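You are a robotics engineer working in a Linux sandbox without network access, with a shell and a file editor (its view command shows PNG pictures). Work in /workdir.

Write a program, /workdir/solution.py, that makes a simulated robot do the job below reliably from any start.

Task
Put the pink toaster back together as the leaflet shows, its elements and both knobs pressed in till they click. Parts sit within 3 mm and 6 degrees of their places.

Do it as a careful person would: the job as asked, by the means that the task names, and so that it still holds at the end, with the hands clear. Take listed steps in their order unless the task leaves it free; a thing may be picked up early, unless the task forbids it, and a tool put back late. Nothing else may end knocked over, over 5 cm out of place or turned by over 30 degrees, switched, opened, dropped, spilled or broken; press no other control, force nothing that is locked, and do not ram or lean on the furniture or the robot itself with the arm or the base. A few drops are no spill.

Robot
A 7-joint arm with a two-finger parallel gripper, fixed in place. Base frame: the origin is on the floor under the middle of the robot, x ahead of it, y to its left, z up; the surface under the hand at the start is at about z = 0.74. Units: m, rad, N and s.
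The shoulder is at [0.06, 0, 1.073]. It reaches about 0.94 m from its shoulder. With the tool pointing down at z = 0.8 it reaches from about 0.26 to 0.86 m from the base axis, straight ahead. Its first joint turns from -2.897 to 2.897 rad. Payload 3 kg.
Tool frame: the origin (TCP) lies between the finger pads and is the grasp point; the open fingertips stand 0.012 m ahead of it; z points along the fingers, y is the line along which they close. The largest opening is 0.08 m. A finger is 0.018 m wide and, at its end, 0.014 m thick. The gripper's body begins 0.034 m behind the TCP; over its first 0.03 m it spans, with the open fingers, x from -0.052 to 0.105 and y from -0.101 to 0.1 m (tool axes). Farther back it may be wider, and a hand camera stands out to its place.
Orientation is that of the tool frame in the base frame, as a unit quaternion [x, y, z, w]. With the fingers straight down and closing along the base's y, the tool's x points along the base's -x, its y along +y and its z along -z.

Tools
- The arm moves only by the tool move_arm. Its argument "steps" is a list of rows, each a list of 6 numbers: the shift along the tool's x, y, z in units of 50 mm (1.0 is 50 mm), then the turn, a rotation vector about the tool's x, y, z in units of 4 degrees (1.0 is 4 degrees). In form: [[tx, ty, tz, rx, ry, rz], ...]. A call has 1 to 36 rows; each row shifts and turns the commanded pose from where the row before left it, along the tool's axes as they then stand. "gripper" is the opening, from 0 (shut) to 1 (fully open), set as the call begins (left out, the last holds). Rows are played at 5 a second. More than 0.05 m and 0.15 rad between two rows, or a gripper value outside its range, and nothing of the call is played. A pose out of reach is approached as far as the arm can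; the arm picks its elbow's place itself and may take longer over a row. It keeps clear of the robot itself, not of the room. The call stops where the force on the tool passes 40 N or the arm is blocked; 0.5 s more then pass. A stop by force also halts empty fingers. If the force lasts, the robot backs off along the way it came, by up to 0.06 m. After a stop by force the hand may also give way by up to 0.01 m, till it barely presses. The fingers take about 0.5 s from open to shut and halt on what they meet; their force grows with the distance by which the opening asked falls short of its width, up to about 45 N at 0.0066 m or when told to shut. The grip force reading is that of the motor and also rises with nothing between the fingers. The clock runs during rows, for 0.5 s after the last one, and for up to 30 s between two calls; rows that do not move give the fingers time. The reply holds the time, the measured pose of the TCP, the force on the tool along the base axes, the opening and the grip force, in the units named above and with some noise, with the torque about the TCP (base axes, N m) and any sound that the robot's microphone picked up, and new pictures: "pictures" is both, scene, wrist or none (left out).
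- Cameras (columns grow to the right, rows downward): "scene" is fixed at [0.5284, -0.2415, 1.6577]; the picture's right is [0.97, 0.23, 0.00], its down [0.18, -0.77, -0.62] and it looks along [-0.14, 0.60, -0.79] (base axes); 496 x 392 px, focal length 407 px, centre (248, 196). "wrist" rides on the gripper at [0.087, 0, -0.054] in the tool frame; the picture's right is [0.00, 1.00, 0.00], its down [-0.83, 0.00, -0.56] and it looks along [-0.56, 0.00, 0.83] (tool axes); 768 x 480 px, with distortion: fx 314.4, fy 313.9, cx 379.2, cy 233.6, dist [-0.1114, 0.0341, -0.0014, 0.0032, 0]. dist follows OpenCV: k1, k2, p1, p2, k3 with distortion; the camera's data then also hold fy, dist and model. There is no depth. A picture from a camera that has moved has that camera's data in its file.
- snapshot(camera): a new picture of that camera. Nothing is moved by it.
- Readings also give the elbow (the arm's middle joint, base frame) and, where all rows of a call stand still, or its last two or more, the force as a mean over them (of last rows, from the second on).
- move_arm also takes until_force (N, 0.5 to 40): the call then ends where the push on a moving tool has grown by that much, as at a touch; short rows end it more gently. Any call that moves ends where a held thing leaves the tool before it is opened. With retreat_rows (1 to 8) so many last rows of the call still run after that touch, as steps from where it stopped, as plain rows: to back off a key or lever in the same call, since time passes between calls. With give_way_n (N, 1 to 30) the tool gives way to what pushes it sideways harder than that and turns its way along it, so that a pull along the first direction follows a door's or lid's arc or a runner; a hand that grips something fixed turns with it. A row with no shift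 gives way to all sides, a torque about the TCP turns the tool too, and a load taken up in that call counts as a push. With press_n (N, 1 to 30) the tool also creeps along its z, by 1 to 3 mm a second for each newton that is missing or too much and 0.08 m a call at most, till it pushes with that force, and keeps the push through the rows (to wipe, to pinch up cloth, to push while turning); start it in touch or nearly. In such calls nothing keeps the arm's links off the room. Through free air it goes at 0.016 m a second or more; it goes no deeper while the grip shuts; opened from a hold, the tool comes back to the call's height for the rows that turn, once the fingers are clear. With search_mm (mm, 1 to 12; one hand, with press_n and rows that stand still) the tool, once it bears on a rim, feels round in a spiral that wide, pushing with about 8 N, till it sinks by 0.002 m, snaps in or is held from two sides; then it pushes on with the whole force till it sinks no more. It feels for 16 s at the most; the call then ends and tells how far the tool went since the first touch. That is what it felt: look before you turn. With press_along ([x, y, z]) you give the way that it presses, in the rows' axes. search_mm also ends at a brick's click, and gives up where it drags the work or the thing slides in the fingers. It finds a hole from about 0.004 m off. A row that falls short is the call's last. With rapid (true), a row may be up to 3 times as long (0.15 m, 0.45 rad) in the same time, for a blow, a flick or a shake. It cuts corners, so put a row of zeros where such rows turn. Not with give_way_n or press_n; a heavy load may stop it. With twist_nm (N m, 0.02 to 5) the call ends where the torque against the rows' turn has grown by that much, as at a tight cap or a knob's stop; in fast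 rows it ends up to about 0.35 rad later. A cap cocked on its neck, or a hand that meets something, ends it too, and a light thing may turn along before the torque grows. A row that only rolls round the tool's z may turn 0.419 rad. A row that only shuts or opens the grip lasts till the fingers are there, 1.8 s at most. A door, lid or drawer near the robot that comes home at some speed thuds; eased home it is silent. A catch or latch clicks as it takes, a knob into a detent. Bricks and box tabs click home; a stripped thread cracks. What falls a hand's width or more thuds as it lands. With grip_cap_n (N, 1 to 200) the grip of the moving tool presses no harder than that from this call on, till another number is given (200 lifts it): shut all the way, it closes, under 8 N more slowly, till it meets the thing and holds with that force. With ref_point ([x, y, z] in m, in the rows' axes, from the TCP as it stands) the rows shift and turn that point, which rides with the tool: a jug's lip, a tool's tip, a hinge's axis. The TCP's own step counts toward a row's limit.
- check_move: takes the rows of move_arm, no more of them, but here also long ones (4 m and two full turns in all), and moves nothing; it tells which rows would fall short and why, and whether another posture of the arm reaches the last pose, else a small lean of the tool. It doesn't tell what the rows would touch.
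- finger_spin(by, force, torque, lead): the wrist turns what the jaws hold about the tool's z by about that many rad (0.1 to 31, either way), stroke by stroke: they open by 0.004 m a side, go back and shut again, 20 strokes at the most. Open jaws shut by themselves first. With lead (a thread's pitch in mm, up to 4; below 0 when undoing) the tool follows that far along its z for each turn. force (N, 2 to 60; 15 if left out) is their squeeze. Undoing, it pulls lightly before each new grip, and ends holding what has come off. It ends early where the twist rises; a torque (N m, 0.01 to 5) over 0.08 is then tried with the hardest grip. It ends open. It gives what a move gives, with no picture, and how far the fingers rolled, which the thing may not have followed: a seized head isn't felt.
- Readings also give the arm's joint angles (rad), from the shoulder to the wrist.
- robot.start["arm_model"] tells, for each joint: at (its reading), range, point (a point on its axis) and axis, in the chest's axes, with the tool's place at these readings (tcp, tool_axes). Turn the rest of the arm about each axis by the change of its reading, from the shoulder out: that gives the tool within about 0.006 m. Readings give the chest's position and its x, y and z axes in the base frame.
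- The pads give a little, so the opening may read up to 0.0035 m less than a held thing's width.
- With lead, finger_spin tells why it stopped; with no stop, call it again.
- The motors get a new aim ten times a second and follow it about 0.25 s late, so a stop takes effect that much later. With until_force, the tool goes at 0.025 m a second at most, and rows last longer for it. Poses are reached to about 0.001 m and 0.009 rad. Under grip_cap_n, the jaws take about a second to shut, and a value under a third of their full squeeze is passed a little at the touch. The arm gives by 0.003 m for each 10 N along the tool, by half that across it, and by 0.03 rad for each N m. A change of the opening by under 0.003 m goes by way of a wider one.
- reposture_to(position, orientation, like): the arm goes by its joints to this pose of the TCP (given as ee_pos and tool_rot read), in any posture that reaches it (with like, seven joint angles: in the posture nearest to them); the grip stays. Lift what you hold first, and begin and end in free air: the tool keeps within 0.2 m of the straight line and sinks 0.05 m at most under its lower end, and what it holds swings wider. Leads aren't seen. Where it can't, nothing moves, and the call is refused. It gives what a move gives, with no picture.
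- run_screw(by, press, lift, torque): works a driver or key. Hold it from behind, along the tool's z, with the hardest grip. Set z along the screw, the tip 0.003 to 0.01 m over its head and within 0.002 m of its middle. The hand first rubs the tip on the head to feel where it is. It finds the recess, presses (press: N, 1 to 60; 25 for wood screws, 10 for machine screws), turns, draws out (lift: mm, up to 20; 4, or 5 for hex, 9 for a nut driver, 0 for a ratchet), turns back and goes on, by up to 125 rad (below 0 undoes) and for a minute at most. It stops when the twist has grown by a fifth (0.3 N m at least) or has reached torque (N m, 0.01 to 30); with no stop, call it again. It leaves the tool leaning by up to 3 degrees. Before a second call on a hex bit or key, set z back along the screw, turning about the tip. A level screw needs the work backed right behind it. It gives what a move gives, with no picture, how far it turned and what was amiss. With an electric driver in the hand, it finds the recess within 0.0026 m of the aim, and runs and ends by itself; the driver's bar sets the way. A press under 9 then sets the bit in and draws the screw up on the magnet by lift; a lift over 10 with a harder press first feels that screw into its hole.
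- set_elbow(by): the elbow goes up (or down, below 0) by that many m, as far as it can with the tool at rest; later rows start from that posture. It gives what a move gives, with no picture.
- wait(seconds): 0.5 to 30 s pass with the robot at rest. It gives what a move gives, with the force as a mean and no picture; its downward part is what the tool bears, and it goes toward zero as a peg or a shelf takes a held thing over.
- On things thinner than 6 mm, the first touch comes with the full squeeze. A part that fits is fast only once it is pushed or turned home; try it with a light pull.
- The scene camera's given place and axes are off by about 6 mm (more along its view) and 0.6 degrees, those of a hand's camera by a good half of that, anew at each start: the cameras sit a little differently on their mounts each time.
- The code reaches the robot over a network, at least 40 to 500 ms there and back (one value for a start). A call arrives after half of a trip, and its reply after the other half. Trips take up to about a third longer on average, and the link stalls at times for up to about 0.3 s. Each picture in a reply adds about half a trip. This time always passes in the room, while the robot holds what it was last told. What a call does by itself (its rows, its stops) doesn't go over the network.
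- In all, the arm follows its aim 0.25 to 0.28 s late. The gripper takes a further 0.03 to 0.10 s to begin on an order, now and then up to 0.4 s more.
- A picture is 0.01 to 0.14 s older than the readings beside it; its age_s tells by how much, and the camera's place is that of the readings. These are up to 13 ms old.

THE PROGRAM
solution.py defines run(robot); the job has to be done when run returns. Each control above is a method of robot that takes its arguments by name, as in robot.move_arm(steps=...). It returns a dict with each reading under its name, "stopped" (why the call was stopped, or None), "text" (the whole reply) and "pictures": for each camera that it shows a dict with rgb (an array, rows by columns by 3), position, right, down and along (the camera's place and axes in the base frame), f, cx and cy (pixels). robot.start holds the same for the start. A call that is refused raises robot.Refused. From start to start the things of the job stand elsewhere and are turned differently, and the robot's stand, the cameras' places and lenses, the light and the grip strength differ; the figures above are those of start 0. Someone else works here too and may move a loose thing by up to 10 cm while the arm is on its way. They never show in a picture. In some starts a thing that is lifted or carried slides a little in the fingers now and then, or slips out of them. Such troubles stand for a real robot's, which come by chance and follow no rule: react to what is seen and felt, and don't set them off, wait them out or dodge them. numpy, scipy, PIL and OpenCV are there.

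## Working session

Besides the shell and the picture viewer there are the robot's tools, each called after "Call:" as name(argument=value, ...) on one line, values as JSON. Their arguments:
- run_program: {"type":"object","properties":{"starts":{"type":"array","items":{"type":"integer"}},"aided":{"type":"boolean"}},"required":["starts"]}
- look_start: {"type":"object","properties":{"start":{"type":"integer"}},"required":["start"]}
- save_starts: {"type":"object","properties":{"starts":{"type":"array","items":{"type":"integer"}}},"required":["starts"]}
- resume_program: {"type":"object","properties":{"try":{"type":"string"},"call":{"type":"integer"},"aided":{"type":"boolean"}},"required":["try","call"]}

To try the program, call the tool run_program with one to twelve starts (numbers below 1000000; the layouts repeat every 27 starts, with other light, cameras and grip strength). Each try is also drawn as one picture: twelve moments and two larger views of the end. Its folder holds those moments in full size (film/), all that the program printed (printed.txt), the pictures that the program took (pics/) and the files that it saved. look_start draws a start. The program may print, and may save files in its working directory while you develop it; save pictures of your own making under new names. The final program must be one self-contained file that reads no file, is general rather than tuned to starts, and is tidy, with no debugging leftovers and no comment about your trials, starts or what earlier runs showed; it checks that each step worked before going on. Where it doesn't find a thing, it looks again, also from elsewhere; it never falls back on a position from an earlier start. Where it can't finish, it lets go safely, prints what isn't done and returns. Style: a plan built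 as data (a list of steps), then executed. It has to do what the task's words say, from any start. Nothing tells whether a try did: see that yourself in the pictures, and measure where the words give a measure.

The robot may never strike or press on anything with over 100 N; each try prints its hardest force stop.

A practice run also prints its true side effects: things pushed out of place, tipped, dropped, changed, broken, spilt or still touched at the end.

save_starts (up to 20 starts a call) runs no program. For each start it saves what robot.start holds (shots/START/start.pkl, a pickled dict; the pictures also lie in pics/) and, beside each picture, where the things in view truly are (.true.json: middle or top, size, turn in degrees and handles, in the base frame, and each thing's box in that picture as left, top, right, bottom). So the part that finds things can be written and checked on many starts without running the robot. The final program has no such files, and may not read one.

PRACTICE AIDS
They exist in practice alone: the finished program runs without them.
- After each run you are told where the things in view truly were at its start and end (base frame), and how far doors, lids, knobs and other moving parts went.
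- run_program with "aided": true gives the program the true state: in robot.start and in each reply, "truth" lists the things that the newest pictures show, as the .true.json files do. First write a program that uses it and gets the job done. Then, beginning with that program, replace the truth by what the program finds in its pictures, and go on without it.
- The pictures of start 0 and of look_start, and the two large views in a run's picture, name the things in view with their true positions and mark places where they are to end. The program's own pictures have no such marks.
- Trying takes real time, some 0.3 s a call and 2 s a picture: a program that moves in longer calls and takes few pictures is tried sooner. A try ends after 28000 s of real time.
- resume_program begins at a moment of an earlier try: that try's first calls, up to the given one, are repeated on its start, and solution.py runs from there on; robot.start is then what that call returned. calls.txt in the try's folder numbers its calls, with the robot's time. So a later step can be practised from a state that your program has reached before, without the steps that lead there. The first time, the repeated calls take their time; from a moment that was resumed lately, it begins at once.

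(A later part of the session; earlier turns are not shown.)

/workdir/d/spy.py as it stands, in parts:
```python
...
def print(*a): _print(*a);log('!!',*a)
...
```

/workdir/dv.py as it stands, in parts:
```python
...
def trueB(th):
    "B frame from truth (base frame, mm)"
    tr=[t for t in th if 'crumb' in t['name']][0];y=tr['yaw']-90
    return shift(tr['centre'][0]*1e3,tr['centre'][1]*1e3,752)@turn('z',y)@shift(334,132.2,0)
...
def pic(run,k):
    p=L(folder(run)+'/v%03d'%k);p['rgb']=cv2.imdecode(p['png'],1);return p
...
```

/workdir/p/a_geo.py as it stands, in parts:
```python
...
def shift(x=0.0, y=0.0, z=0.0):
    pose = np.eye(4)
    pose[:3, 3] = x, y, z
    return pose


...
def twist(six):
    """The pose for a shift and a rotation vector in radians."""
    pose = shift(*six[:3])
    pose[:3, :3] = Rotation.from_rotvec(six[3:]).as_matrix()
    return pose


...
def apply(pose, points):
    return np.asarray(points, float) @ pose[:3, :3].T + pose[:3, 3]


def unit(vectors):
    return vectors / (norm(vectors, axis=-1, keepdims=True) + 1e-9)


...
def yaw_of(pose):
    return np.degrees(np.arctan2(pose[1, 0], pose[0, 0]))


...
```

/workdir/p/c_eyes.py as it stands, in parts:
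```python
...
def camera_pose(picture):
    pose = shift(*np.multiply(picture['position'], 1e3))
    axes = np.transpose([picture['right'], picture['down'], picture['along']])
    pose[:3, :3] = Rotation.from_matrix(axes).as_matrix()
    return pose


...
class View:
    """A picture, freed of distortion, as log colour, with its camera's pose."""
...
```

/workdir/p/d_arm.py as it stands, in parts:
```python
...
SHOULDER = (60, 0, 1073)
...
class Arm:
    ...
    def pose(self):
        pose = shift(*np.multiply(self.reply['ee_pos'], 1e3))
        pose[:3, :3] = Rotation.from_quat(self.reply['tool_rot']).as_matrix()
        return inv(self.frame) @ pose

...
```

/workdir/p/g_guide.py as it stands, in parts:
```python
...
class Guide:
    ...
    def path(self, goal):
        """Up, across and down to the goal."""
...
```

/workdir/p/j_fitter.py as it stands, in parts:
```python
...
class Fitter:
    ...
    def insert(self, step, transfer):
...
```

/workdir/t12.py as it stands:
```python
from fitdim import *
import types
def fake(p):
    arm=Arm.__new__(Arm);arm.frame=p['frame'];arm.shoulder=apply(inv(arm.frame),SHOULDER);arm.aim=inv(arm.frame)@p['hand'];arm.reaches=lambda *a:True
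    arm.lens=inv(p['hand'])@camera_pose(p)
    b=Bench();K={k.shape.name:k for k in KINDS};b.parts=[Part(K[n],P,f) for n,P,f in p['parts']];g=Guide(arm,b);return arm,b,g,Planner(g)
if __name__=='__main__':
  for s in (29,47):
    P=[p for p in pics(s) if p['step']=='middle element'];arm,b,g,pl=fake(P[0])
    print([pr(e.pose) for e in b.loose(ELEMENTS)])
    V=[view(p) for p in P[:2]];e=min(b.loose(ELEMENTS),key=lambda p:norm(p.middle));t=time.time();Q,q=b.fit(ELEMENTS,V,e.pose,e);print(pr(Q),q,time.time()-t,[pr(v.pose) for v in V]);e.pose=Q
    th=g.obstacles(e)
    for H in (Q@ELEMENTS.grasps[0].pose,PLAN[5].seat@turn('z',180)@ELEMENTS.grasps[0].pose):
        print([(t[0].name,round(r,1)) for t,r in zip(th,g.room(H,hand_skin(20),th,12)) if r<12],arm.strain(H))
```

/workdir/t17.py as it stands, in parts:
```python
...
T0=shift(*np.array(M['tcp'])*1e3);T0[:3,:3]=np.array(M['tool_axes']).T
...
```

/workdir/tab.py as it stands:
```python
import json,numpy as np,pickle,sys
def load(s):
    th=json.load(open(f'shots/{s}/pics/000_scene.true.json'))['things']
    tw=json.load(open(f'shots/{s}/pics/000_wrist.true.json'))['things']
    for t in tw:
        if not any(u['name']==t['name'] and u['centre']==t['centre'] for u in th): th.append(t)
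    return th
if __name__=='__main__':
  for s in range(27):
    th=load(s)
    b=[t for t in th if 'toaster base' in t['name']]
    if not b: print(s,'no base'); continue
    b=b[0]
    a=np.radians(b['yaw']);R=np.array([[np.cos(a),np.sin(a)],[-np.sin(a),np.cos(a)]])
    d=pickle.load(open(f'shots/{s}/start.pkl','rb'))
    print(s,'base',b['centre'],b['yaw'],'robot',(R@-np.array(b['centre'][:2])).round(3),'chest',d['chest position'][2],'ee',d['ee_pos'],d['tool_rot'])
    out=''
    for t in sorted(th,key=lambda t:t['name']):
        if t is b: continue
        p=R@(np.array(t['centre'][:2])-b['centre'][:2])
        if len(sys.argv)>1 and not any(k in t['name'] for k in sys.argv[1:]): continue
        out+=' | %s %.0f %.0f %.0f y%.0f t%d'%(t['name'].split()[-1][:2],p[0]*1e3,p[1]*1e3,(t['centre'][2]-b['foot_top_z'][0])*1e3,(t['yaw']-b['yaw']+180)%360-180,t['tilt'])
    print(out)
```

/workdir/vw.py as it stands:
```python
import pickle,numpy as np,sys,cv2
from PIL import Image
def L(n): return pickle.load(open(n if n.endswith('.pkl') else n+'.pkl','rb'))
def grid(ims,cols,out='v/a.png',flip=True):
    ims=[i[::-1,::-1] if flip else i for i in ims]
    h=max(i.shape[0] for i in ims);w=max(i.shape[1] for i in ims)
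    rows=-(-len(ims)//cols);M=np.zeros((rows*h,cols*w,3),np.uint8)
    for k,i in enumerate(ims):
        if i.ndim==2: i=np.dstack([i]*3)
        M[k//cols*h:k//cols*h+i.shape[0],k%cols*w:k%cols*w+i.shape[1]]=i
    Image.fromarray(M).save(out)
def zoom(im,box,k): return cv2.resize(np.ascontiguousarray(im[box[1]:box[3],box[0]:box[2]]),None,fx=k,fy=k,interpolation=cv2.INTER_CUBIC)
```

```bash
cd /workdir; cat t17.py t13.py; cat dv.py; ls; ls runs | tail -20; python3 -c "
import pickle
s=pickle.load(open('shots/0/start.pkl','rb'))
print({k:v for k,v in s.items() if k not in('pictures','text')})"
```

```text
"offline planning test on the true layouts: t17.py [layouts]"
from t13 import *
from scipy.optimize import least_squares
M=pickle.load(open('shots/0/start.pkl','rb'))['arm_model'];Q0=np.array(M['at']);RG=np.array(M['range']);PT=np.array(M['point'])*1e3;AX=np.array(M['axis'])
T0=shift(*np.array(M['tcp'])*1e3);T0[:3,:3]=np.array(M['tool_axes']).T
def fk(q):
    T=shift(z=1073)
    for a,p,d in zip(AX,PT,q-Q0): T=T@shift(*p)@twist(np.r_[0,0,0,unit(a)*d])@shift(*-p)
    return T@T0
def ik(T):
    q=Q0.copy();q[0]=np.arctan2(T[1,3],T[0,3]-60);q[1]=.7;q[3]=1.4;q[5]=.9
    q[6]=np.clip(np.radians(wrap(np.degrees(q[0]-np.arctan2(-T[0,1],T[1,1]))+45)-45),-3.6,2.0)
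    for it in range(60):
        F=shift(z=1073);J=[]
        for a,p,d in zip(AX,PT,q-Q0):
            J.append((F[:3,:3]@a,apply(F,p)));R=cv2.Rodrigues(a*d)[0];F=F@np.r_[np.c_[R,p-R@p],[[0,0,0,1]]]
        F=F@T0;e=np.r_[T[:3,3]-F[:3,3],200*cv2.Rodrigues(T[:3,:3]@F[:3,:3].T)[0].ravel()]
        if norm(e)<1: return True,q
        A=np.array([j[0] for j in J]);J=np.c_[np.cross(A,F[:3,3]-np.array([j[1] for j in J])),200*A].T
        for _ in range(2):
            dq=J.T@np.linalg.solve(J@J.T+100*np.eye(6),e);J=J*~(((q+dq>RG[:,1])&(q>=RG[:,1]))|((q+dq<RG[:,0])&(q<=RG[:,0])))
        q=(q+dq*min(1,.4/abs(dq).max())).clip(*RG.T)
    return False,q
EXTRA={1:[(SPRINGS,(-279,107))],6:[(SPRINGS,(-320,100))],14:[(SPRINGS,(-284,88))],19:[(SPRINGS,(-160,-20)),(KNOBS,(-293,99))]}
Y1=[y for p in pics(55)[6:] for c,y,t,z in tr_in(p,'spring') if t>60][0]
def pose_of(k,c,y,t,z):
    if k is CARRIAGES: return shift(*c[:2],8)@turn('z',y)@shift(38)
    if k is TRAYS: return shift(*c[:2],0)@turn('z',y)@shift(0,-45.25)
    if t>60: return shift(*c[:2],0 if BOARD.distance(c[None]*(1,1,0))[0]<1 else -12)@turn('z',y)@k.rests[-1]
    return shift(*c)@turn('z',y)@shift(*-k.shape.middle)
def hl(a,P): return '%s h%.0f l%.0f'%(P[:3,3].round().astype(int),a.heading(P),np.degrees(np.arctan2(-P[2,0],-P[2,2])))
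def sim(s,verbose=False,edit=None):
    th=tab.load(s);B=trueB(th);st=pickle.load(open(f'shots/{s}/start.pkl','rb'))
    f=Fitter(types.SimpleNamespace(start=st,Refused=KeyError));a=f.arm;a.work_in(B);a.aim=hand_at((0,0,250),90)
    a.reaches=lambda *P:ik(B@P[-1])[0];f.guide.reaches=lambda P:a.reaches(P)
    f.bench.parts=[Part(p[0],pose_of(*p)) for p in truth_parts(th,B)]
    for k,c in EXTRA.get(s,[]):
        if f.bench.missing(k): f.bench.parts.append(Part(k,shift(*c,-12*(c[1]>80))@(turn('z',Y1)@k.rests[1] if s==1 else np.eye(4))))
    for k,P in ((SHELLS,shift(-312,6)),(TRAYS,shift(-288,-132)@turn('z',90))):
        if f.bench.missing(k): f.bench.parts.append(Part(k,P))
    if edit: edit(f)
    out=[];f.scout.locate=lambda p:p;f.scout.seek=lambda *a:None;f.recover=lambda:1/0
    def take(t): f.t=t
    def down(P): t=f.t;out.append('PARK %s %s>%s'%(t.part.kind.shape.name,hl(a,t.pick),hl(a,t.goal@t.grasp.pose)));t.part.pose=P
    def ins(step,t):
        H=t.goal@t.grasp.pose;c=f.planner.cost(t.pick,t.grasp.opening,f.guide.obstacles(t.part)),f.planner.cost(H,t.grasp.width+8,f.guide.obstacles(t.part))
        if verbose or max(c)>9: out.append('%s %s>%s c%.0f,%.0f'%(step.label,hl(a,t.pick),hl(a,H),*c))
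        t.part.pose=step.back(-step.release)@t.goal
    f.take,f.set_down,f.insert,f.is_seated=take,down,ins,lambda *a:True
    t0=time.time()
    for step in PLAN:
        try:
            for i in range(6):
                if f.work_toward(step): break
            else: out.append('LOOP '+step.label);break
        except Setback as e: out.append('FAIL %s: %s'%(step.label,e));break
    print(s,'%.0fs'%(time.time()-t0),' | '.join(out),flush=True)
if __name__=='__main__':
    for s in sys.argv[1:]: sim(int(s),'V' in os.environ)
"true layouts as benches"
from t12 import *
NAMES={'spring':SPRINGS,'carriage':CARRIAGES,'guard':GUARDS,'element':ELEMENTS,'shell':SHELLS,'tray':TRAYS,'knob':KNOBS,'dial':DIALS}
def truth_parts(th,B):
    out=[]
    for t in th:
        k=[v for n,v in NAMES.items() if n in t['name']]
        if not k: continue
        k=k[0];c=apply(inv(B),np.array(t['centre'])*1e3);y=wrap(t['yaw']-yaw_of(B));out.append((k,c,y,t['tilt'],t['size']))
    return out
if __name__=='__main__':
  for s in range(27):
    th=tab.load(s);B=trueB(th)
    print(s,'sh',apply(inv(B),SHOULDER)[:2].round().astype(int),' '.join('%s(%.0f,%.0f%s)'%(k.shape.name[:2],c[0],c[1],'' if k.symmetry==ROUND and t<5 else ' y%.0f t%d'%(y,t)) for k,c,y,t,z in sorted(truth_parts(th,B),key=lambda p:p[0].shape.name) if k in(SPRINGS,KNOBS,DIALS) or (k is GUARDS and (t>2 or c[0]>420)) or (k is SHELLS and norm(c[:2]-(-312,6))>3)))
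"dev helpers; loads the program's parts"
import glob,pickle,json,time,sys,os
for f in sorted(glob.glob('/workdir/p/*.py')): exec(compile(open(f).read(),f,'exec'))
from vw import L,grid,zoom
import tab
np.set_printoptions(suppress=True,linewidth=200,precision=2)
def rgb(view): return (np.exp(view.image)-20).clip(0,255).astype(np.uint8)
def overlay(view,items,k=2,box=None,flip=True,size=None,window=1.):
    "items: (shape,pose); green = matched samples, red = not"
    im=rgb(view)*(.6+.4*view.usable[...,None]);im=im.astype(np.uint8)
    if box is None:
        if size:
            c=view.project(apply(items[0][1],items[0][0].middle));box=[int(c[0]-size[0]/2),int(c[1]-size[1]/2),int(c[0]+size[0]/2),int(c[1]+size[1]/2)]
        else: box=[0,0,im.shape[1],im.shape[0]]
    M=np.array([[k,0,-box[0]*k+(k-1)/2],[0,k,-box[1]*k+(k-1)/2]],float)
    im=cv2.warpAffine(im,M,(int((box[2]-box[0])*k),int((box[3]-box[1])*k)),flags=cv2.INTER_CUBIC)
    for sh,P in items:
        own,pl,st=match(view,sh,P,window)
        if not len(own): continue
        d=misfit(inv(view.pose)@P,own,pl)[0];uv=view.project(apply(P,own))@M[:,:2].T+M[:,2]
        for (u,v),e,s in zip(uv,d,st): cv2.circle(im,(int(u*16),int(v*16)),16,(0,255,0) if abs(e)<.8 and s>.3 else (0,160,255) if s>.3 and abs(e)<2 else (255,0,255),-1,cv2.LINE_AA,4)
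    return np.ascontiguousarray(im[::-1,::-1]) if flip else im
def pr(P):
    return '%s rv%s'%(P[:3,3].round(1),Rotation.from_matrix(P[:3,:3]).as_euler('ZYX',degrees=True).round(1))
def trueB(th):
    "B frame from truth (base frame, mm)"
    tr=[t for t in th if 'crumb' in t['name']][0];y=tr['yaw']-90
    return shift(tr['centre'][0]*1e3,tr['centre'][1]*1e3,752)@turn('z',y)@shift(334,132.2,0)
def oldview(n,B=None,mount=np.eye(4)):
    p=L(n);C=camera_pose(p);v=View(p,C@mount if B is None else inv(B)@C@mount)
    W=p['W'].copy();W[:3,3]*=1e3;T=p['T'].copy()
    if abs(T[:3,3]).max()<2: T[:3,3]*=1e3
    v.hand=W@T if B is None else inv(B)@W@T
    return v.without([(fingers(round(p.get('width',.08)*1e3)),v.hand)],7)
W2=shift(627.4,233,752)@turn('z',-90)
def folder(run): return sorted(glob.glob(f'/workdir/runs/*_start{run}' if isinstance(run,int) else f'/workdir/runs/{run}*'))[-1]
def pic(run,k):
    p=L(folder(run)+'/v%03d'%k);p['rgb']=cv2.imdecode(p['png'],1);return p
def pics(run): return [pic(run,k+1) for k in range(len(glob.glob(folder(run)+'/v*.pkl')))]
def view(p,frame=None,mount=None):
    frame=p['frame'] if frame is None else frame;mount=p['mount'] if mount is None else mount
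    v=View(p,inv(frame)@camera_pose(p)@mount);v.hand=inv(frame)@p['hand'];return v.without([(fingers(round(p['opening'])),v.hand)],7)
def rawray(p,C,uv):
    K=np.array([[p['f'],0,p['cx']],[0,p['fy'],p['cy']],[0,0,1.]])
    x=cv2.undistortPointsIter(np.array(uv,float).reshape(-1,1,2),K,np.array(p['dist'],float),None,None,(3,50,1e-9)).ravel()
    return unit(C[:3,:3]@[*x,1])
def tri(obs):
    A=np.zeros((3,3));b=np.zeros(3)
    for c,d in obs: M=np.eye(3)-np.outer(d,d);A+=M;b+=M@c
    X=np.linalg.solve(A,b);return X,[round(float(norm(np.cross(X-c,d))),1) for c,d in obs]
build.sh
cal2.npy
cal2.pkl
d
dv.py
ed.py
fitdim.py
geo.py
lg.sh
m1.py
m2.py
o1.txt
o2.txt
p
pics
runs
shots
solution.py
src
start0
t1.py
t10.py
t11.py
t12.py
t13.py
t14.py
t15.py
t16.py
t17.py
t18.py
t19.py
t2.py
t3.py
t4.py
t5.py
t6.py
t7.py
t8.py
t9.py
tab.py
v
vw.py
012_start225
012_start27
012_start55
012_start87
013_start29
013_start32
013_start41
013_start47
014_start29
014_start47
015_start29
015_start32
015_start41
015_start49
016_start270
016_start272
016_start277
016_start278
016_start284
016_start291
{'stopped': None, 'time_s': 0.0, 'ee_pos': [0.1398, 0.4891, 1.0463], 'tool_rot': [0.0, 1.0, 0.0, 0.0], 'contact_force': [0.2, 0.2, -0.6], 'torque': [0.01, 0.0, 0.02], 'gripper_width': 0.0801, 'grip_force': 0.0, 'joint angles': [1.347, -0.126, 0.061, 2.283, 0.009, 0.986, 1.401], 'elbow': [0.0642, 0.0412, 1.3973], 'chest position': [0.0, -0.0, 1.0729], 'chest axes': [[1.0, -0.0002, 0.0], [0.0002, 1.0, 0.0], [0.0, 0.0, 1.0]], 'arm_model': {'at': [1.34687, -0.12654, 0.06091, 2.28289, 0.00925, 0.98541, 1.40237], 'range': [[-2.86234, 2.86234], [-1.72788, 1.72788], [-2.86234, 2.86234], [0.10472, 3.03687], [-2.86234, 2.86234], [-0.57596, 3.12414], [-3.64774, 2.07694]], 'point': [[0.06, 0.0, 0.0], [0.06, 0.0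, 0.0], [0.0511, -0.0389, 0.3135], [0.0644, 0.0419, 0.3239], [0.125, 0.4024, 0.1803], [0.125, 0.4024, 0.1803], [0.1397, 0.4891, 0.0733]], 'axis': [[0.0, 0.0, 1.0], [-0.9751, 0.222, 0.0], [-0.028, -0.123, 0.992], [-0.9866, 0.1627, -0.0077], [0.1398, 0.8215, -0.5528], [-0.9858, 0.1677, 0.0], [0.0, -0.0003, -1.0]], 'slides': [False, False, False, False, False, False, False], 'tcp': [0.1397, 0.4891, -0.0267], 'tool_axes': [[-1.0, 0.0, 0.0], [0.0, 1.0, -0.0003], [0.0, -0.0003, -1.0]]}}
```

View /workdir/start0/pics/000_scene.png

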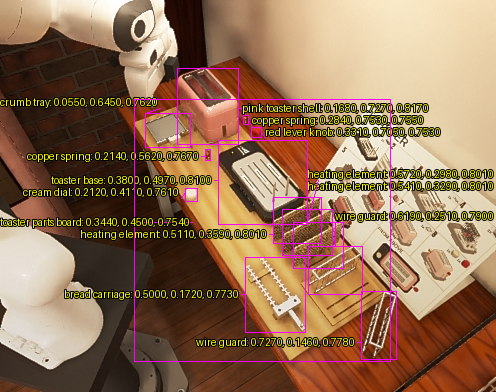

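```bash
cd /workdir; ls runs/016_start284 | grep -v '^v[0-9]' ; head -c 900 runs/016_start284/calls.txt; for s in 284 270 278 291; do echo == $s; grep -n -e blocked -e 'BASE' runs/016_start$s/log.txt | cut -c1-260 | head -7; done; python3 - <<'E'
from dv import *
for s in (284,270): 
    p=pic(s,8);print(s,apply(inv(p['frame']),SHOULDER))
print([ (t['name'],t['centre'],t['size']) for t in tab.load(0)])
E
```

```text
calls.txt
film
film.png
log.txt
pics
printed.txt
prof.txt
solution.py
1 4.3 s check_move
2 4.4 s check_move
3 7.7 s move_arm
4 7.9 s snapshot
5 9.8 s check_move
6 12.6 s move_arm
7 12.8 s snapshot
8 15.2 s check_move
9 18.3 s move_arm
10 18.4 s snapshot
11 20.4 s check_move
12 26.1 s move_arm
13 26.2 s snapshot
14 28.8 s check_move
15 31.3 s move_arm
16 31.4 s snapshot
17 34.1 s check_move
18 36.8 s move_arm
19 36.9 s snapshot
20 37.5 s check_move
21 40.3 s move_arm
22 40.5 s snapshot
23 41.3 s check_move
24 45.5 s move_arm
25 45.7 s snapshot
26 46.5 s check_move
27 49.5 s move_arm
28 49.6 s snapshot
29 50.8 s check_move
30 58.7 s move_arm
31 60.9 s move_arm
32 61.1 s snapshot
33 61.6 s check_move
34 64.1 s move_arm
35 64.2 s snapshot
36 65.3 s check_move
37 69.6 s move_arm
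38 69.7 s snapshot
39 70.2 s check_move
40 73.5 s move_arm
41 73.7 s snapshot
42 74.3 s check_move
43 77.3 s move_arm
44 77.5 s snapshot
45 78.3 s check_move
46 83.3 s move_arm
47 83.7 == 284
12:BASE [455.1 572.8 752.1][-45.1 0. 0. ] mount [-0.6 -1.6 8.1][0. 0.4 0. ] 5
281:339 t634 travel<view [-338. -88.8 174.8] h258 l-49 e[118.8 89.2 1.4] F[0 0 1] w80.4 [2.253, 0.913, -0.901, 1.705, -0.29, 0.368, -1.717] stopped in row 8: the arm was blocked (forearm on something outside)
282:!! front spring: the arm stopped: stopped in row 8: the arm was blocked (forearm on something outside); the commanded pose is now the measured one
304:372 t697 travel<view [-350.2 -207.3 176.9] h120 l2 e[83.2 17.9 3.9] F[1 -1 0] w80.4 [2.342, 0.763, -0.937, 1.696, 0.698, 1.007, -0.133] stopped in row 20: the arm was blocked (forearm on something outside)
305:!! front spring: the arm stopped: stopped in row 20: the arm was blocked (forearm on something outside); the commanded pose is now the measured one
323:399 t732 travel<view [-312.2 -68.6 173.4] h255 l-49 e[144.5 109.4 -0. ] F[0 0 0] w80.4 [2.255, 0.965, -0.955, 1.705, -0.15, 0.36, -1.81] stopped in row 8: the arm was blocked (forearm on something outside)
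324:!! front spring: the arm stopped: stopped in row 8: the arm was blocked (forearm on something outside); the commanded pose is now the measured one
== 270
13:BASE [384.3 502.7 751.8][-45. 0. 0.] mount [2.7 -2.9 4.7][0.1 -0.1 -0. ] 6
328:374 t757 travel<view [-503.1 -266.5 197.6] h91 l7 e[8.4 13.6 -2.1] F[-2 -10 1] w79.8 [-0.719, -0.667, 2.51, 1.587, 0.321, 0.948, 0.934] stopped in row 10: the arm was blocked (forearm on something outside)
329:!! front guard: the arm stopped: stopped in row 10: the arm was blocked (forearm on something outside); the commanded pose is now the measured one
630:787 t1640 travel<view [-459.4 -188.8 195.7] h230 l-23 e[14.8 61.8 6.2] F[0 0 0] w79.8 [-0.747, -0.799, 2.405, 1.452, 0.126, 1.103, -1.482] stopped in row 4: the arm was blocked (forearm on something outside)
631:!! front guard: the arm stopped: stopped in row 4: the arm was blocked (forearm on something outside); the commanded pose is now the measured one
719:912 t1904 travel<view [-480. -122.3 173.1] h270 l-49 e[2.2 2.1 0.3] F[-1 -2 2] w79.8 [-0.686, -0.902, 2.3, 1.646, -0.342, 0.438, -1.669] stopped in row 7: the arm was blocked (forearm on something outside)
720:!! front guard: the arm stopped: stopped in row 7: the arm was blocked (forearm on something outside); the commanded pose is now the measured one
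== 278
13:BASE [577.4 283.5 751.7][-90. 0. 0.] mount [2. 4.4 2.2][0.4 -0.2 -0.5] 6
184:190 t362 travel<take [501.2 -59.7 69.4] h256 l-45 e[-0.9 -2.3 6.8] F[0 0 1] w80.2 [-1.735, 0.836, 1.04, 2.36, -2.793, 0.351, -1.223] stopped in row 36: the arm was blocked (forearm on something outside)
185:!! front guard: the arm stopped: stopped in row 36: the arm was blocked (forearm on something outside); the commanded pose is now the measured one
== 291
12:BASE [420. 608.3 751.1][-45. 0. 0.] mount [1.7 -2.9 -3.3][-0.3 0. -0.1] 5
284 [ 126.68 -684.17  320.85]
270 [ 125.76 -584.87  321.23]
[('copper spring', [0.284, 0.753, 0.755], [0.015, 0.015, 0.03]), ('copper spring', [0.214, 0.562, 0.767], [0.015, 0.015, 0.03]), ('bread carriage', [0.5, 0.172, 0.773], [0.2, 0.062, 0.026]), ('wire guard', [0.619, 0.251, 0.79], [0.124, 0.027, 0.076]), ('wire guard', [0.727, 0.146, 0.778], [0.124, 0.027, 0.076]), ('pink toaster shell', [0.168, 0.727, 0.817], [0.21, 0.115, 0.13]), ('crumb tray', [0.055, 0.645, 0.762], [0.108, 0.13, 0.02]), ('heating element', [0.511, 0.359, 0.801], [0.14, 0.003, 0.099]), ('heating element', [0.541, 0.329, 0.801], [0.14, 0.003, 0.099]), ('heating element', [0.572, 0.298, 0.801], [0.14, 0.003, 0.099]), ('red lever knob', [0.331, 0.705, 0.753], [0.026, 0.026, 0.02]), ('cream dial', [0.212, 0.411, 0.761], [0.034, 0.034, 0.018]), ('toaster base', [0.38, 0.497, 0.81], [0.275, 0.146, 0.116]), ('toaster parts board', [0.344, 0.45, 0.754], [0.88, 0.29, 0.028])]
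```

```bash
cd /workdir; ls runs/016_start284/film runs/016_start284/*.png; cat runs/016_start284/film/*.json 2>/dev/null | head -30; cat vw.py
```

```text
runs/016_start284/film.png

runs/016_start284/film:
00_0s.png
01_51s.png
02_118s.png
03_199s.png
04_282s.png
05_446s.png
06_625s.png
07_913s.png
08_1072s.png
09_1322s.png
10_1545s.png
11_1832s.png
import pickle,numpy as np,sys,cv2
from PIL import Image
def L(n): return pickle.load(open(n if n.endswith('.pkl') else n+'.pkl','rb'))
def grid(ims,cols,out='v/a.png',flip=True):
    ims=[i[::-1,::-1] if flip else i for i in ims]
    h=max(i.shape[0] for i in ims);w=max(i.shape[1] for i in ims)
    rows=-(-len(ims)//cols);M=np.zeros((rows*h,cols*w,3),np.uint8)
    for k,i in enumerate(ims):
        if i.ndim==2: i=np.dstack([i]*3)
        M[k//cols*h:k//cols*h+i.shape[0],k%cols*w:k%cols*w+i.shape[1]]=i
    Image.fromarray(M).save(out)
def zoom(im,box,k): return cv2.resize(np.ascontiguousarray(im[box[1]:box[3],box[0]:box[2]]),None,fx=k,fy=k,interpolation=cv2.INTER_CUBIC)
```

```bash
cd /workdir; python3 - <<'E'
from dv import *
import json
ims=[]
for s in (0,3,6,9,12,14):
    st=pickle.load(open(f'shots/{s}/start.pkl','rb'));p=st['pictures']['scene'];B=trueB(tab.load(s))
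    v=View(p,inv(B)@camera_pose(p));im=p['rgb'].copy()
    print(s,apply(inv(B),SHOULDER).round(),v.pose[:3,3].round(),yaw_of(B).round(),st['joint angles'])
    ims.append(im)
grid(ims,3,flip=False)
E
```

```text
0 [ 126. -585.  321.] [ 628. -424.  906.] -45.0 [1.347, -0.126, 0.061, 2.283, 0.009, 0.986, 1.401]
3 [ 283. -617.  321.] [1032. -669.  835.] -90.0 [0.527, -0.253, 0.019, 2.44, 0.005, 0.955, 0.543]
6 [ 233. -567.  321.] [-456. -482.  986.] -90.0 [-0.014, -0.339, -0.316, 2.501, -0.126, 0.969, -0.241]
9 [ 225. -684.  321.] [-572. -483.  870.] -45.0 [0.665, -0.162, 0.0, 2.293, 0.0, 1.012, 0.665]
12 [ 175. -535.  321.] [ 659. -535.  854.] -45.0 [1.257, -0.466, 0.269, 2.574, 0.141, 1.023, 1.424]
14 [ 126. -685.  321.] [-569. -674. 1220.] -45.0 [0.431, -0.623, -0.054, 2.625, -0.035, 1.14, 0.401]
```

View /workdir/v/a.png

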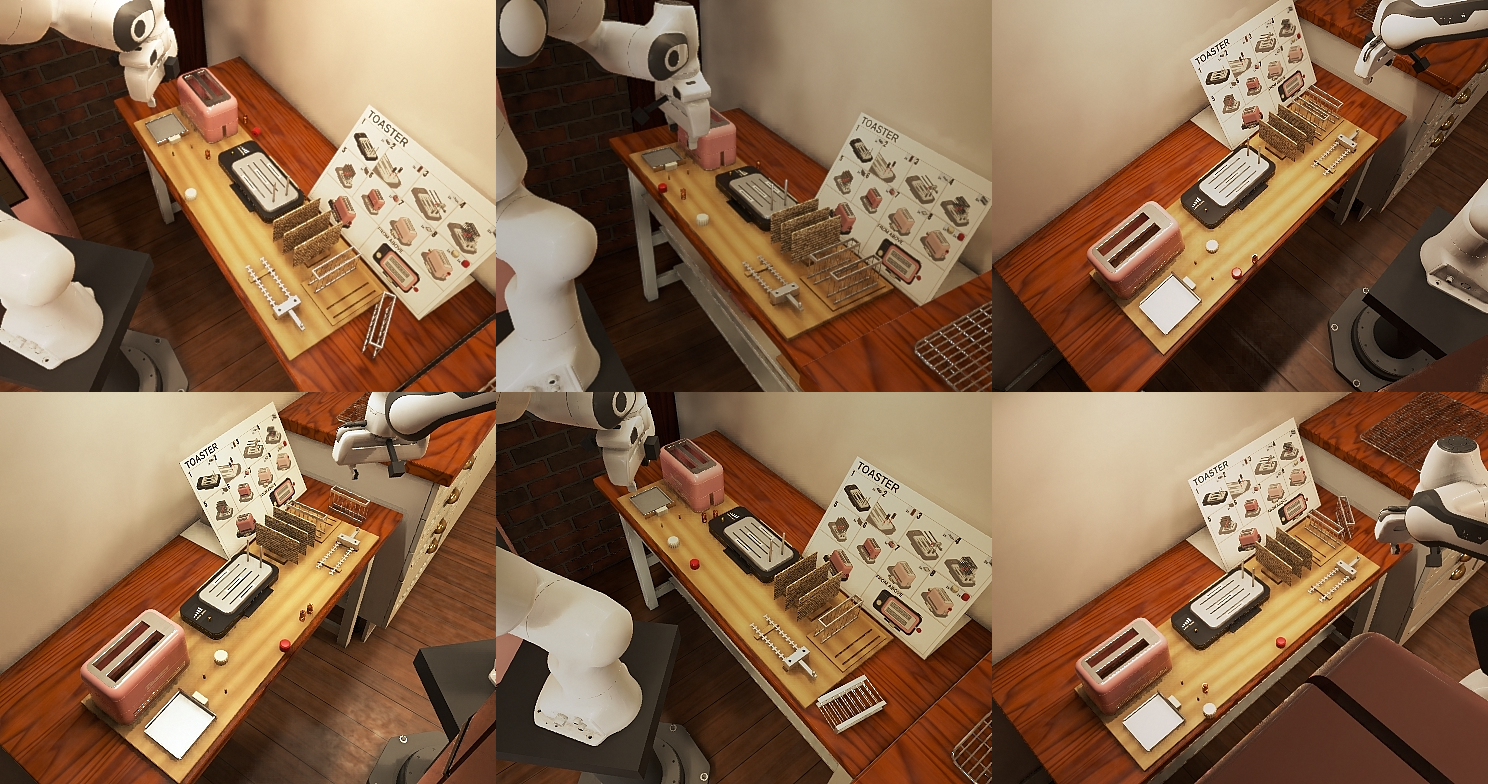

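View /workdir/runs/016_start284/film/06_625s.png

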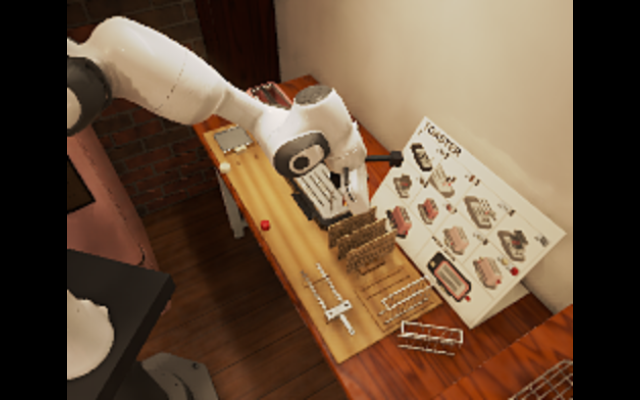

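```bash
cd /workdir; python3 - <<'E'
from t17 import *
def pts(q):
    T=shift(z=1073);out=[]
    for a,p,d in zip(AX,PT,np.array(q)-Q0):
        out.append(apply(T,p));T=T@shift(*p)@twist(np.r_[0,0,0,unit(a)*d])@shift(*-p)
    return out
for s,qs in ((284,[[2.253, 0.913, -0.901, 1.705, -0.29, 0.368, -1.717],[2.342, 0.763, -0.937, 1.696, 0.698, 1.007, -0.133]]),(270,[[-0.719, -0.667, 2.51, 1.587, 0.321, 0.948, 0.934],[-0.747, -0.799, 2.405, 1.452, 0.126, 1.103, -1.482],[-0.686, -0.902, 2.3, 1.646, -0.342, 0.438, -1.669]]),(278,[[-1.735, 0.836, 1.04, 2.36, -2.793, 0.351, -1.223]])):
    F=pic(s,8)['frame']
    for q in qs:
        P=apply(inv(F),pts(q));print(s,'elbow',P[3].round(),'wrist',P[4].round())
ims=[];ss=[]
for s in range(27):
    st=pickle.load(open(f'shots/{s}/start.pkl','rb'));p=st['pictures']['scene'];B=trueB(tab.load(s))
    v=View(p,inv(B)@camera_pose(p))
    print(s,v.pose[:3,3].round(),apply(inv(B),SHOULDER)[:2].round(),'start',apply(inv(B),np.array(st['ee_pos'])*1e3).round(),end=' | ')
    if v.pose[0,3]<0: ims.append(p['rgb']);ss.append(s)
print(ss)
grid(ims[:9],3,flip=False)
E
```

```text
284 elbow [-147. -591.  474.] wrist [-287. -268.  300.]
284 elbow [-126. -614.  516.] wrist [-313. -297.  380.]
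270 elbow [-125. -552.  528.] wrist [-431. -345.  396.]
270 elbow [-145. -540.  498.] wrist [-438. -301.  389.]
270 elbow [-161. -551.  474.] wrist [-391. -283.  304.]
278 elbow [ 554. -490.  502.] wrist [ 554. -202.  235.]
0 [ 628. -424.  906.] [ 126. -585.] start [-164. -182.  294.] | 1 [-433. -546.  911.] [ 225. -585.] start [ 237. -159.  327.] | 2 [ 706. -485.  791.] [ 233. -567.] start [ 186. -111.  251.] | 3 [1032. -669.  835.] [ 283. -617.] start [  49. -233.  286.] | 4 [-513. -535.  910.] [ 126. -535.] start [ 416. -225.  334.] | 5 [ 770. -282.  814.] [ 283. -617.] start [ -55. -439.  269.] | 6 [-456. -482.  986.] [ 233. -567.] start [ 376. -164.  288.] | 7 [ 597. -466.  901.] [ 175. -535.] start [144. -65. 311.] | 8 [ 774. -353.  833.] [ 283. -517.] start [   1. -189.  323.] | 9 [-572. -483.  870.] [ 225. -684.] start [ 284. -201.  306.] | 10 [1010. -561.  984.] [ 175. -585.] start [ 63. -72. 335.] | 11 [ 826. -544. 1173.] [ 225. -585.] start [ -62. -304.  347.] | 12 [ 659. -535.  854.] [ 175. -535.] start [ -96. -247.  302.] | 13 [ 802. -566.  739.] [ 233. -567.] start [ -91. -266.  316.] | 14 [-569. -674. 1220.] [ 126. -685.] start [ 269. -361.  333.] | 15 [-652. -616. 1213.] [ 233. -467.] start [403. -63. 301.] | 16 [-382. -507.  972.] [ 225. -585.] start [276. -92. 341.] | 17 [ 705. -613.  698.] [ 125. -485.] start [ 47.  31. 272.] | 18 [ 753. -542.  797.] [ 225. -585.] start [-111. -357.  268.] | 19 [ 869. -520.  666.] [ 175. -585.] start [ 412. -230.  270.] | 20 [ 632. -653.  837.] [ 125. -485.] start [-282. -179.  251.] | 21 [ 761. -318.  815.] [ 175. -685.] start [-136. -422.  344.] | 22 [ 780. -422.  872.] [ 183. -467.] start [-233. -152.  268.] | 23 [-624. -487.  855.] [ 283. -467.] start [205. -49. 308.] | 24 [ 821. -356.  721.] [ 283. -467.] start [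 -47. -171.  283.] | 25 [ 627. -394.  908.] [ 225. -585.] start [136. -70. 314.] | 26 [ 652. -628.  848.] [ 233. -567.] start [-141. -318.  356.] | [1, 4, 6, 9, 14, 15, 16, 23]
```

View /workdir/v/a.png

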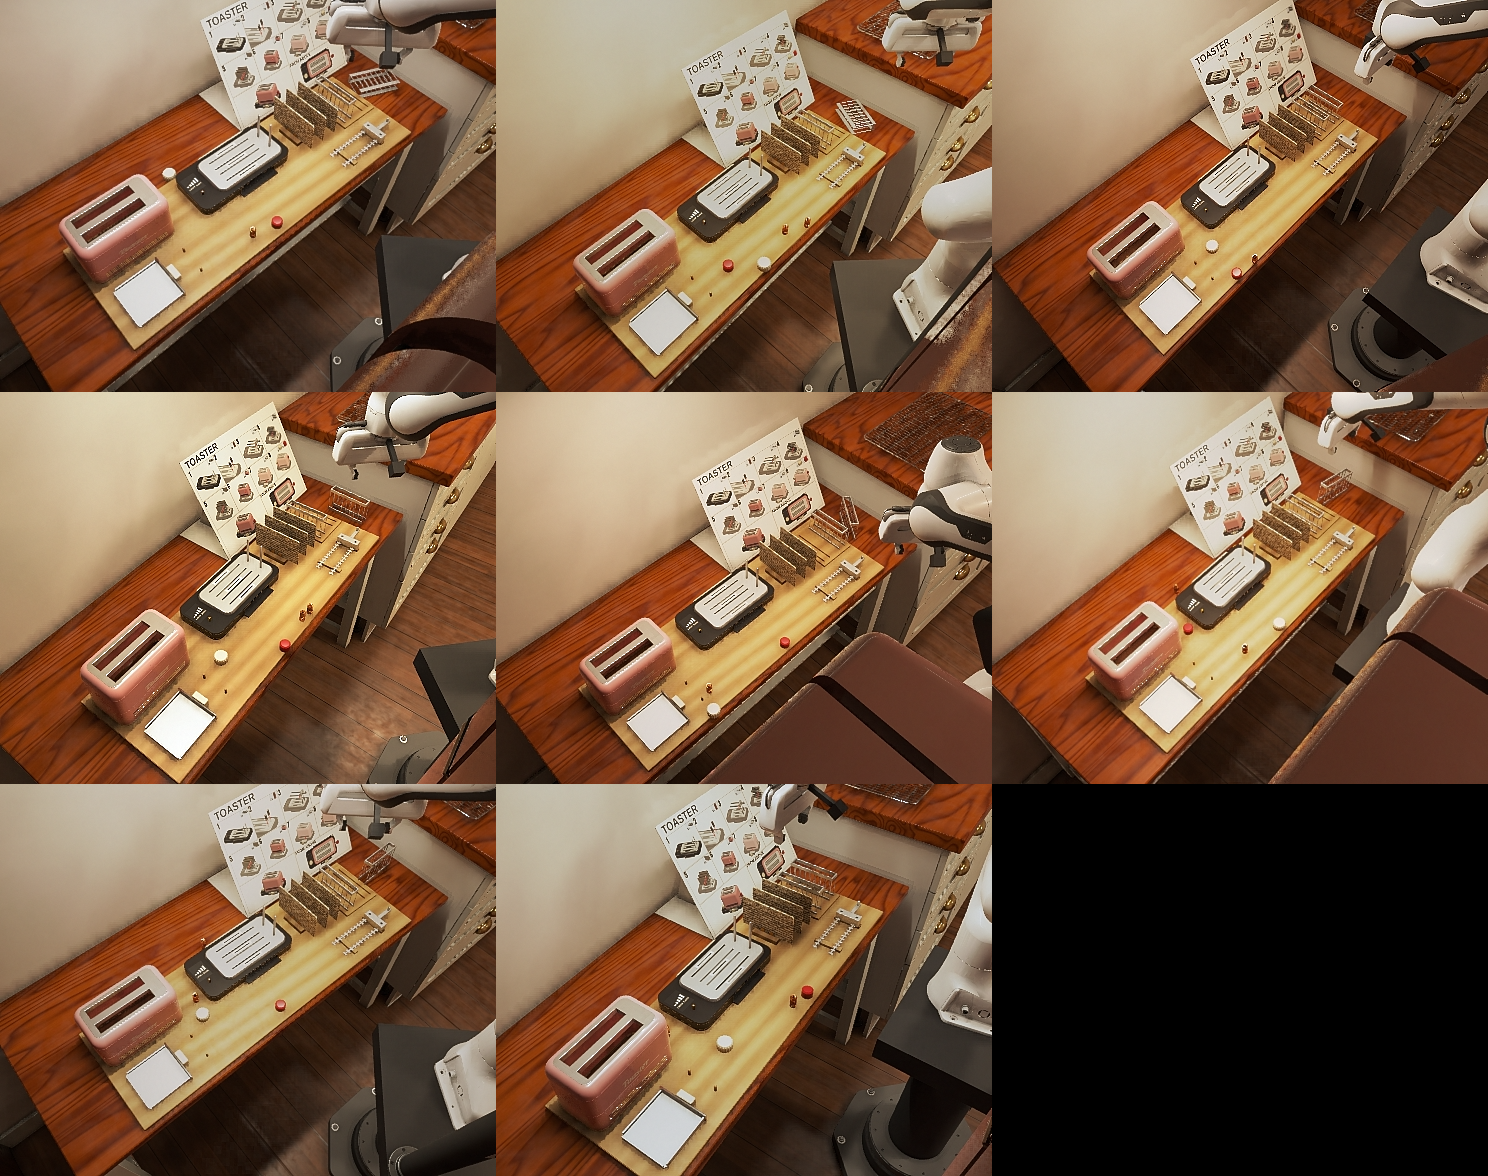

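```bash
cd /workdir; python3 - <<'E'
from t17 import *
def ray(s,uv):
    st=pickle.load(open(f'shots/{s}/start.pkl','rb'));p=st['pictures']['scene'];B=trueB(tab.load(s));C=inv(B)@camera_pose(p)
    return C[:3,3],unit(C[:3,:3]@[(uv[0]-p['cx'])/p['f'],(uv[1]-p['cy'])/p['f'],1])
print(tri([ray(14,(376,240)),ray(15,(448,196))]))
X=tri([ray(14,(321,288)),ray(15,(398,246))]);print(X)
z=X[0][2]
for s,uv in ((14,(188,391)),(15,(270,391)),(14,(495,335)),(1,(495,238)),(1,(355,391)),(9,(495,330)),(9,(420,391))):
    c,d=ray(s,uv);print(s,(c+d*(z-15-c[2])/d[2]).round())
E
python3 - <<'E'
import sys;sys.path.insert(0,'/workdir')
import os;os.chdir('/workdir')
from t17 import *
print(PT);print(AX.round(3))
# zero configuration
T=shift(z=0)
for a,p,d in zip(AX,PT,-Q0):
    print(apply(T,p).round(1),(T[:3,:3]@unit(a)).round(3));T=T@shift(*p)@twist(np.r_[0,0,0,unit(a)*d])@shift(*-p)
print((T@T0).round(3))
E
```

```text
(array([-286.12, -554.9 ,  795.68]), [0.5, 0.5])
(array([-347.31, -543.91,  766.28]), [0.6, 0.6])
14 [-498. -526.  751.]
15 [-532. -536.  751.]
14 [-262. -684.  751.]
1 [-302. -543.  751.]
1 [-386. -545.  751.]
9 [-486. -506.  751.]
9 [-515. -496.  751.]
[[ 60.    0.    0. ]
 [ 60.    0.    0. ]
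 [ 51.1 -38.9 313.5]
 [ 64.4  41.9 323.9]
 [125.  402.4 180.3]
 [125.  402.4 180.3]
 [139.7 489.1  73.3]]
[[ 0.    0.    1.  ]
 [-0.97  0.22  0.  ]
 [-0.03 -0.12  0.99]
 [-0.99  0.16 -0.01]
 [ 0.14  0.82 -0.55]
 [-0.99  0.17  0.  ]
 [ 0.   -0.   -1.  ]]
[60.  0.  0.] [0. 0. 1.]
[60.  0.  0.] [-0.  1.  0.]
[ 60.   0. 316.] [ 0. -0.  1.]
[142.5  -0.  316. ] [-0.  1. -0.]
[ 60.1  -0.  700. ] [-0.  0.  1.]
[ 60.1  -0.  700. ] [-0.  1. -0.]
[-27.9   0.  807. ] [-0.  0.  1.]
[[  1.     0.    -0.   -27.9 ]
 [ -0.     1.     0.     0.05]
 [  0.    -0.     1.   907.  ]
 [  0.     0.     0.     1.  ]]
```

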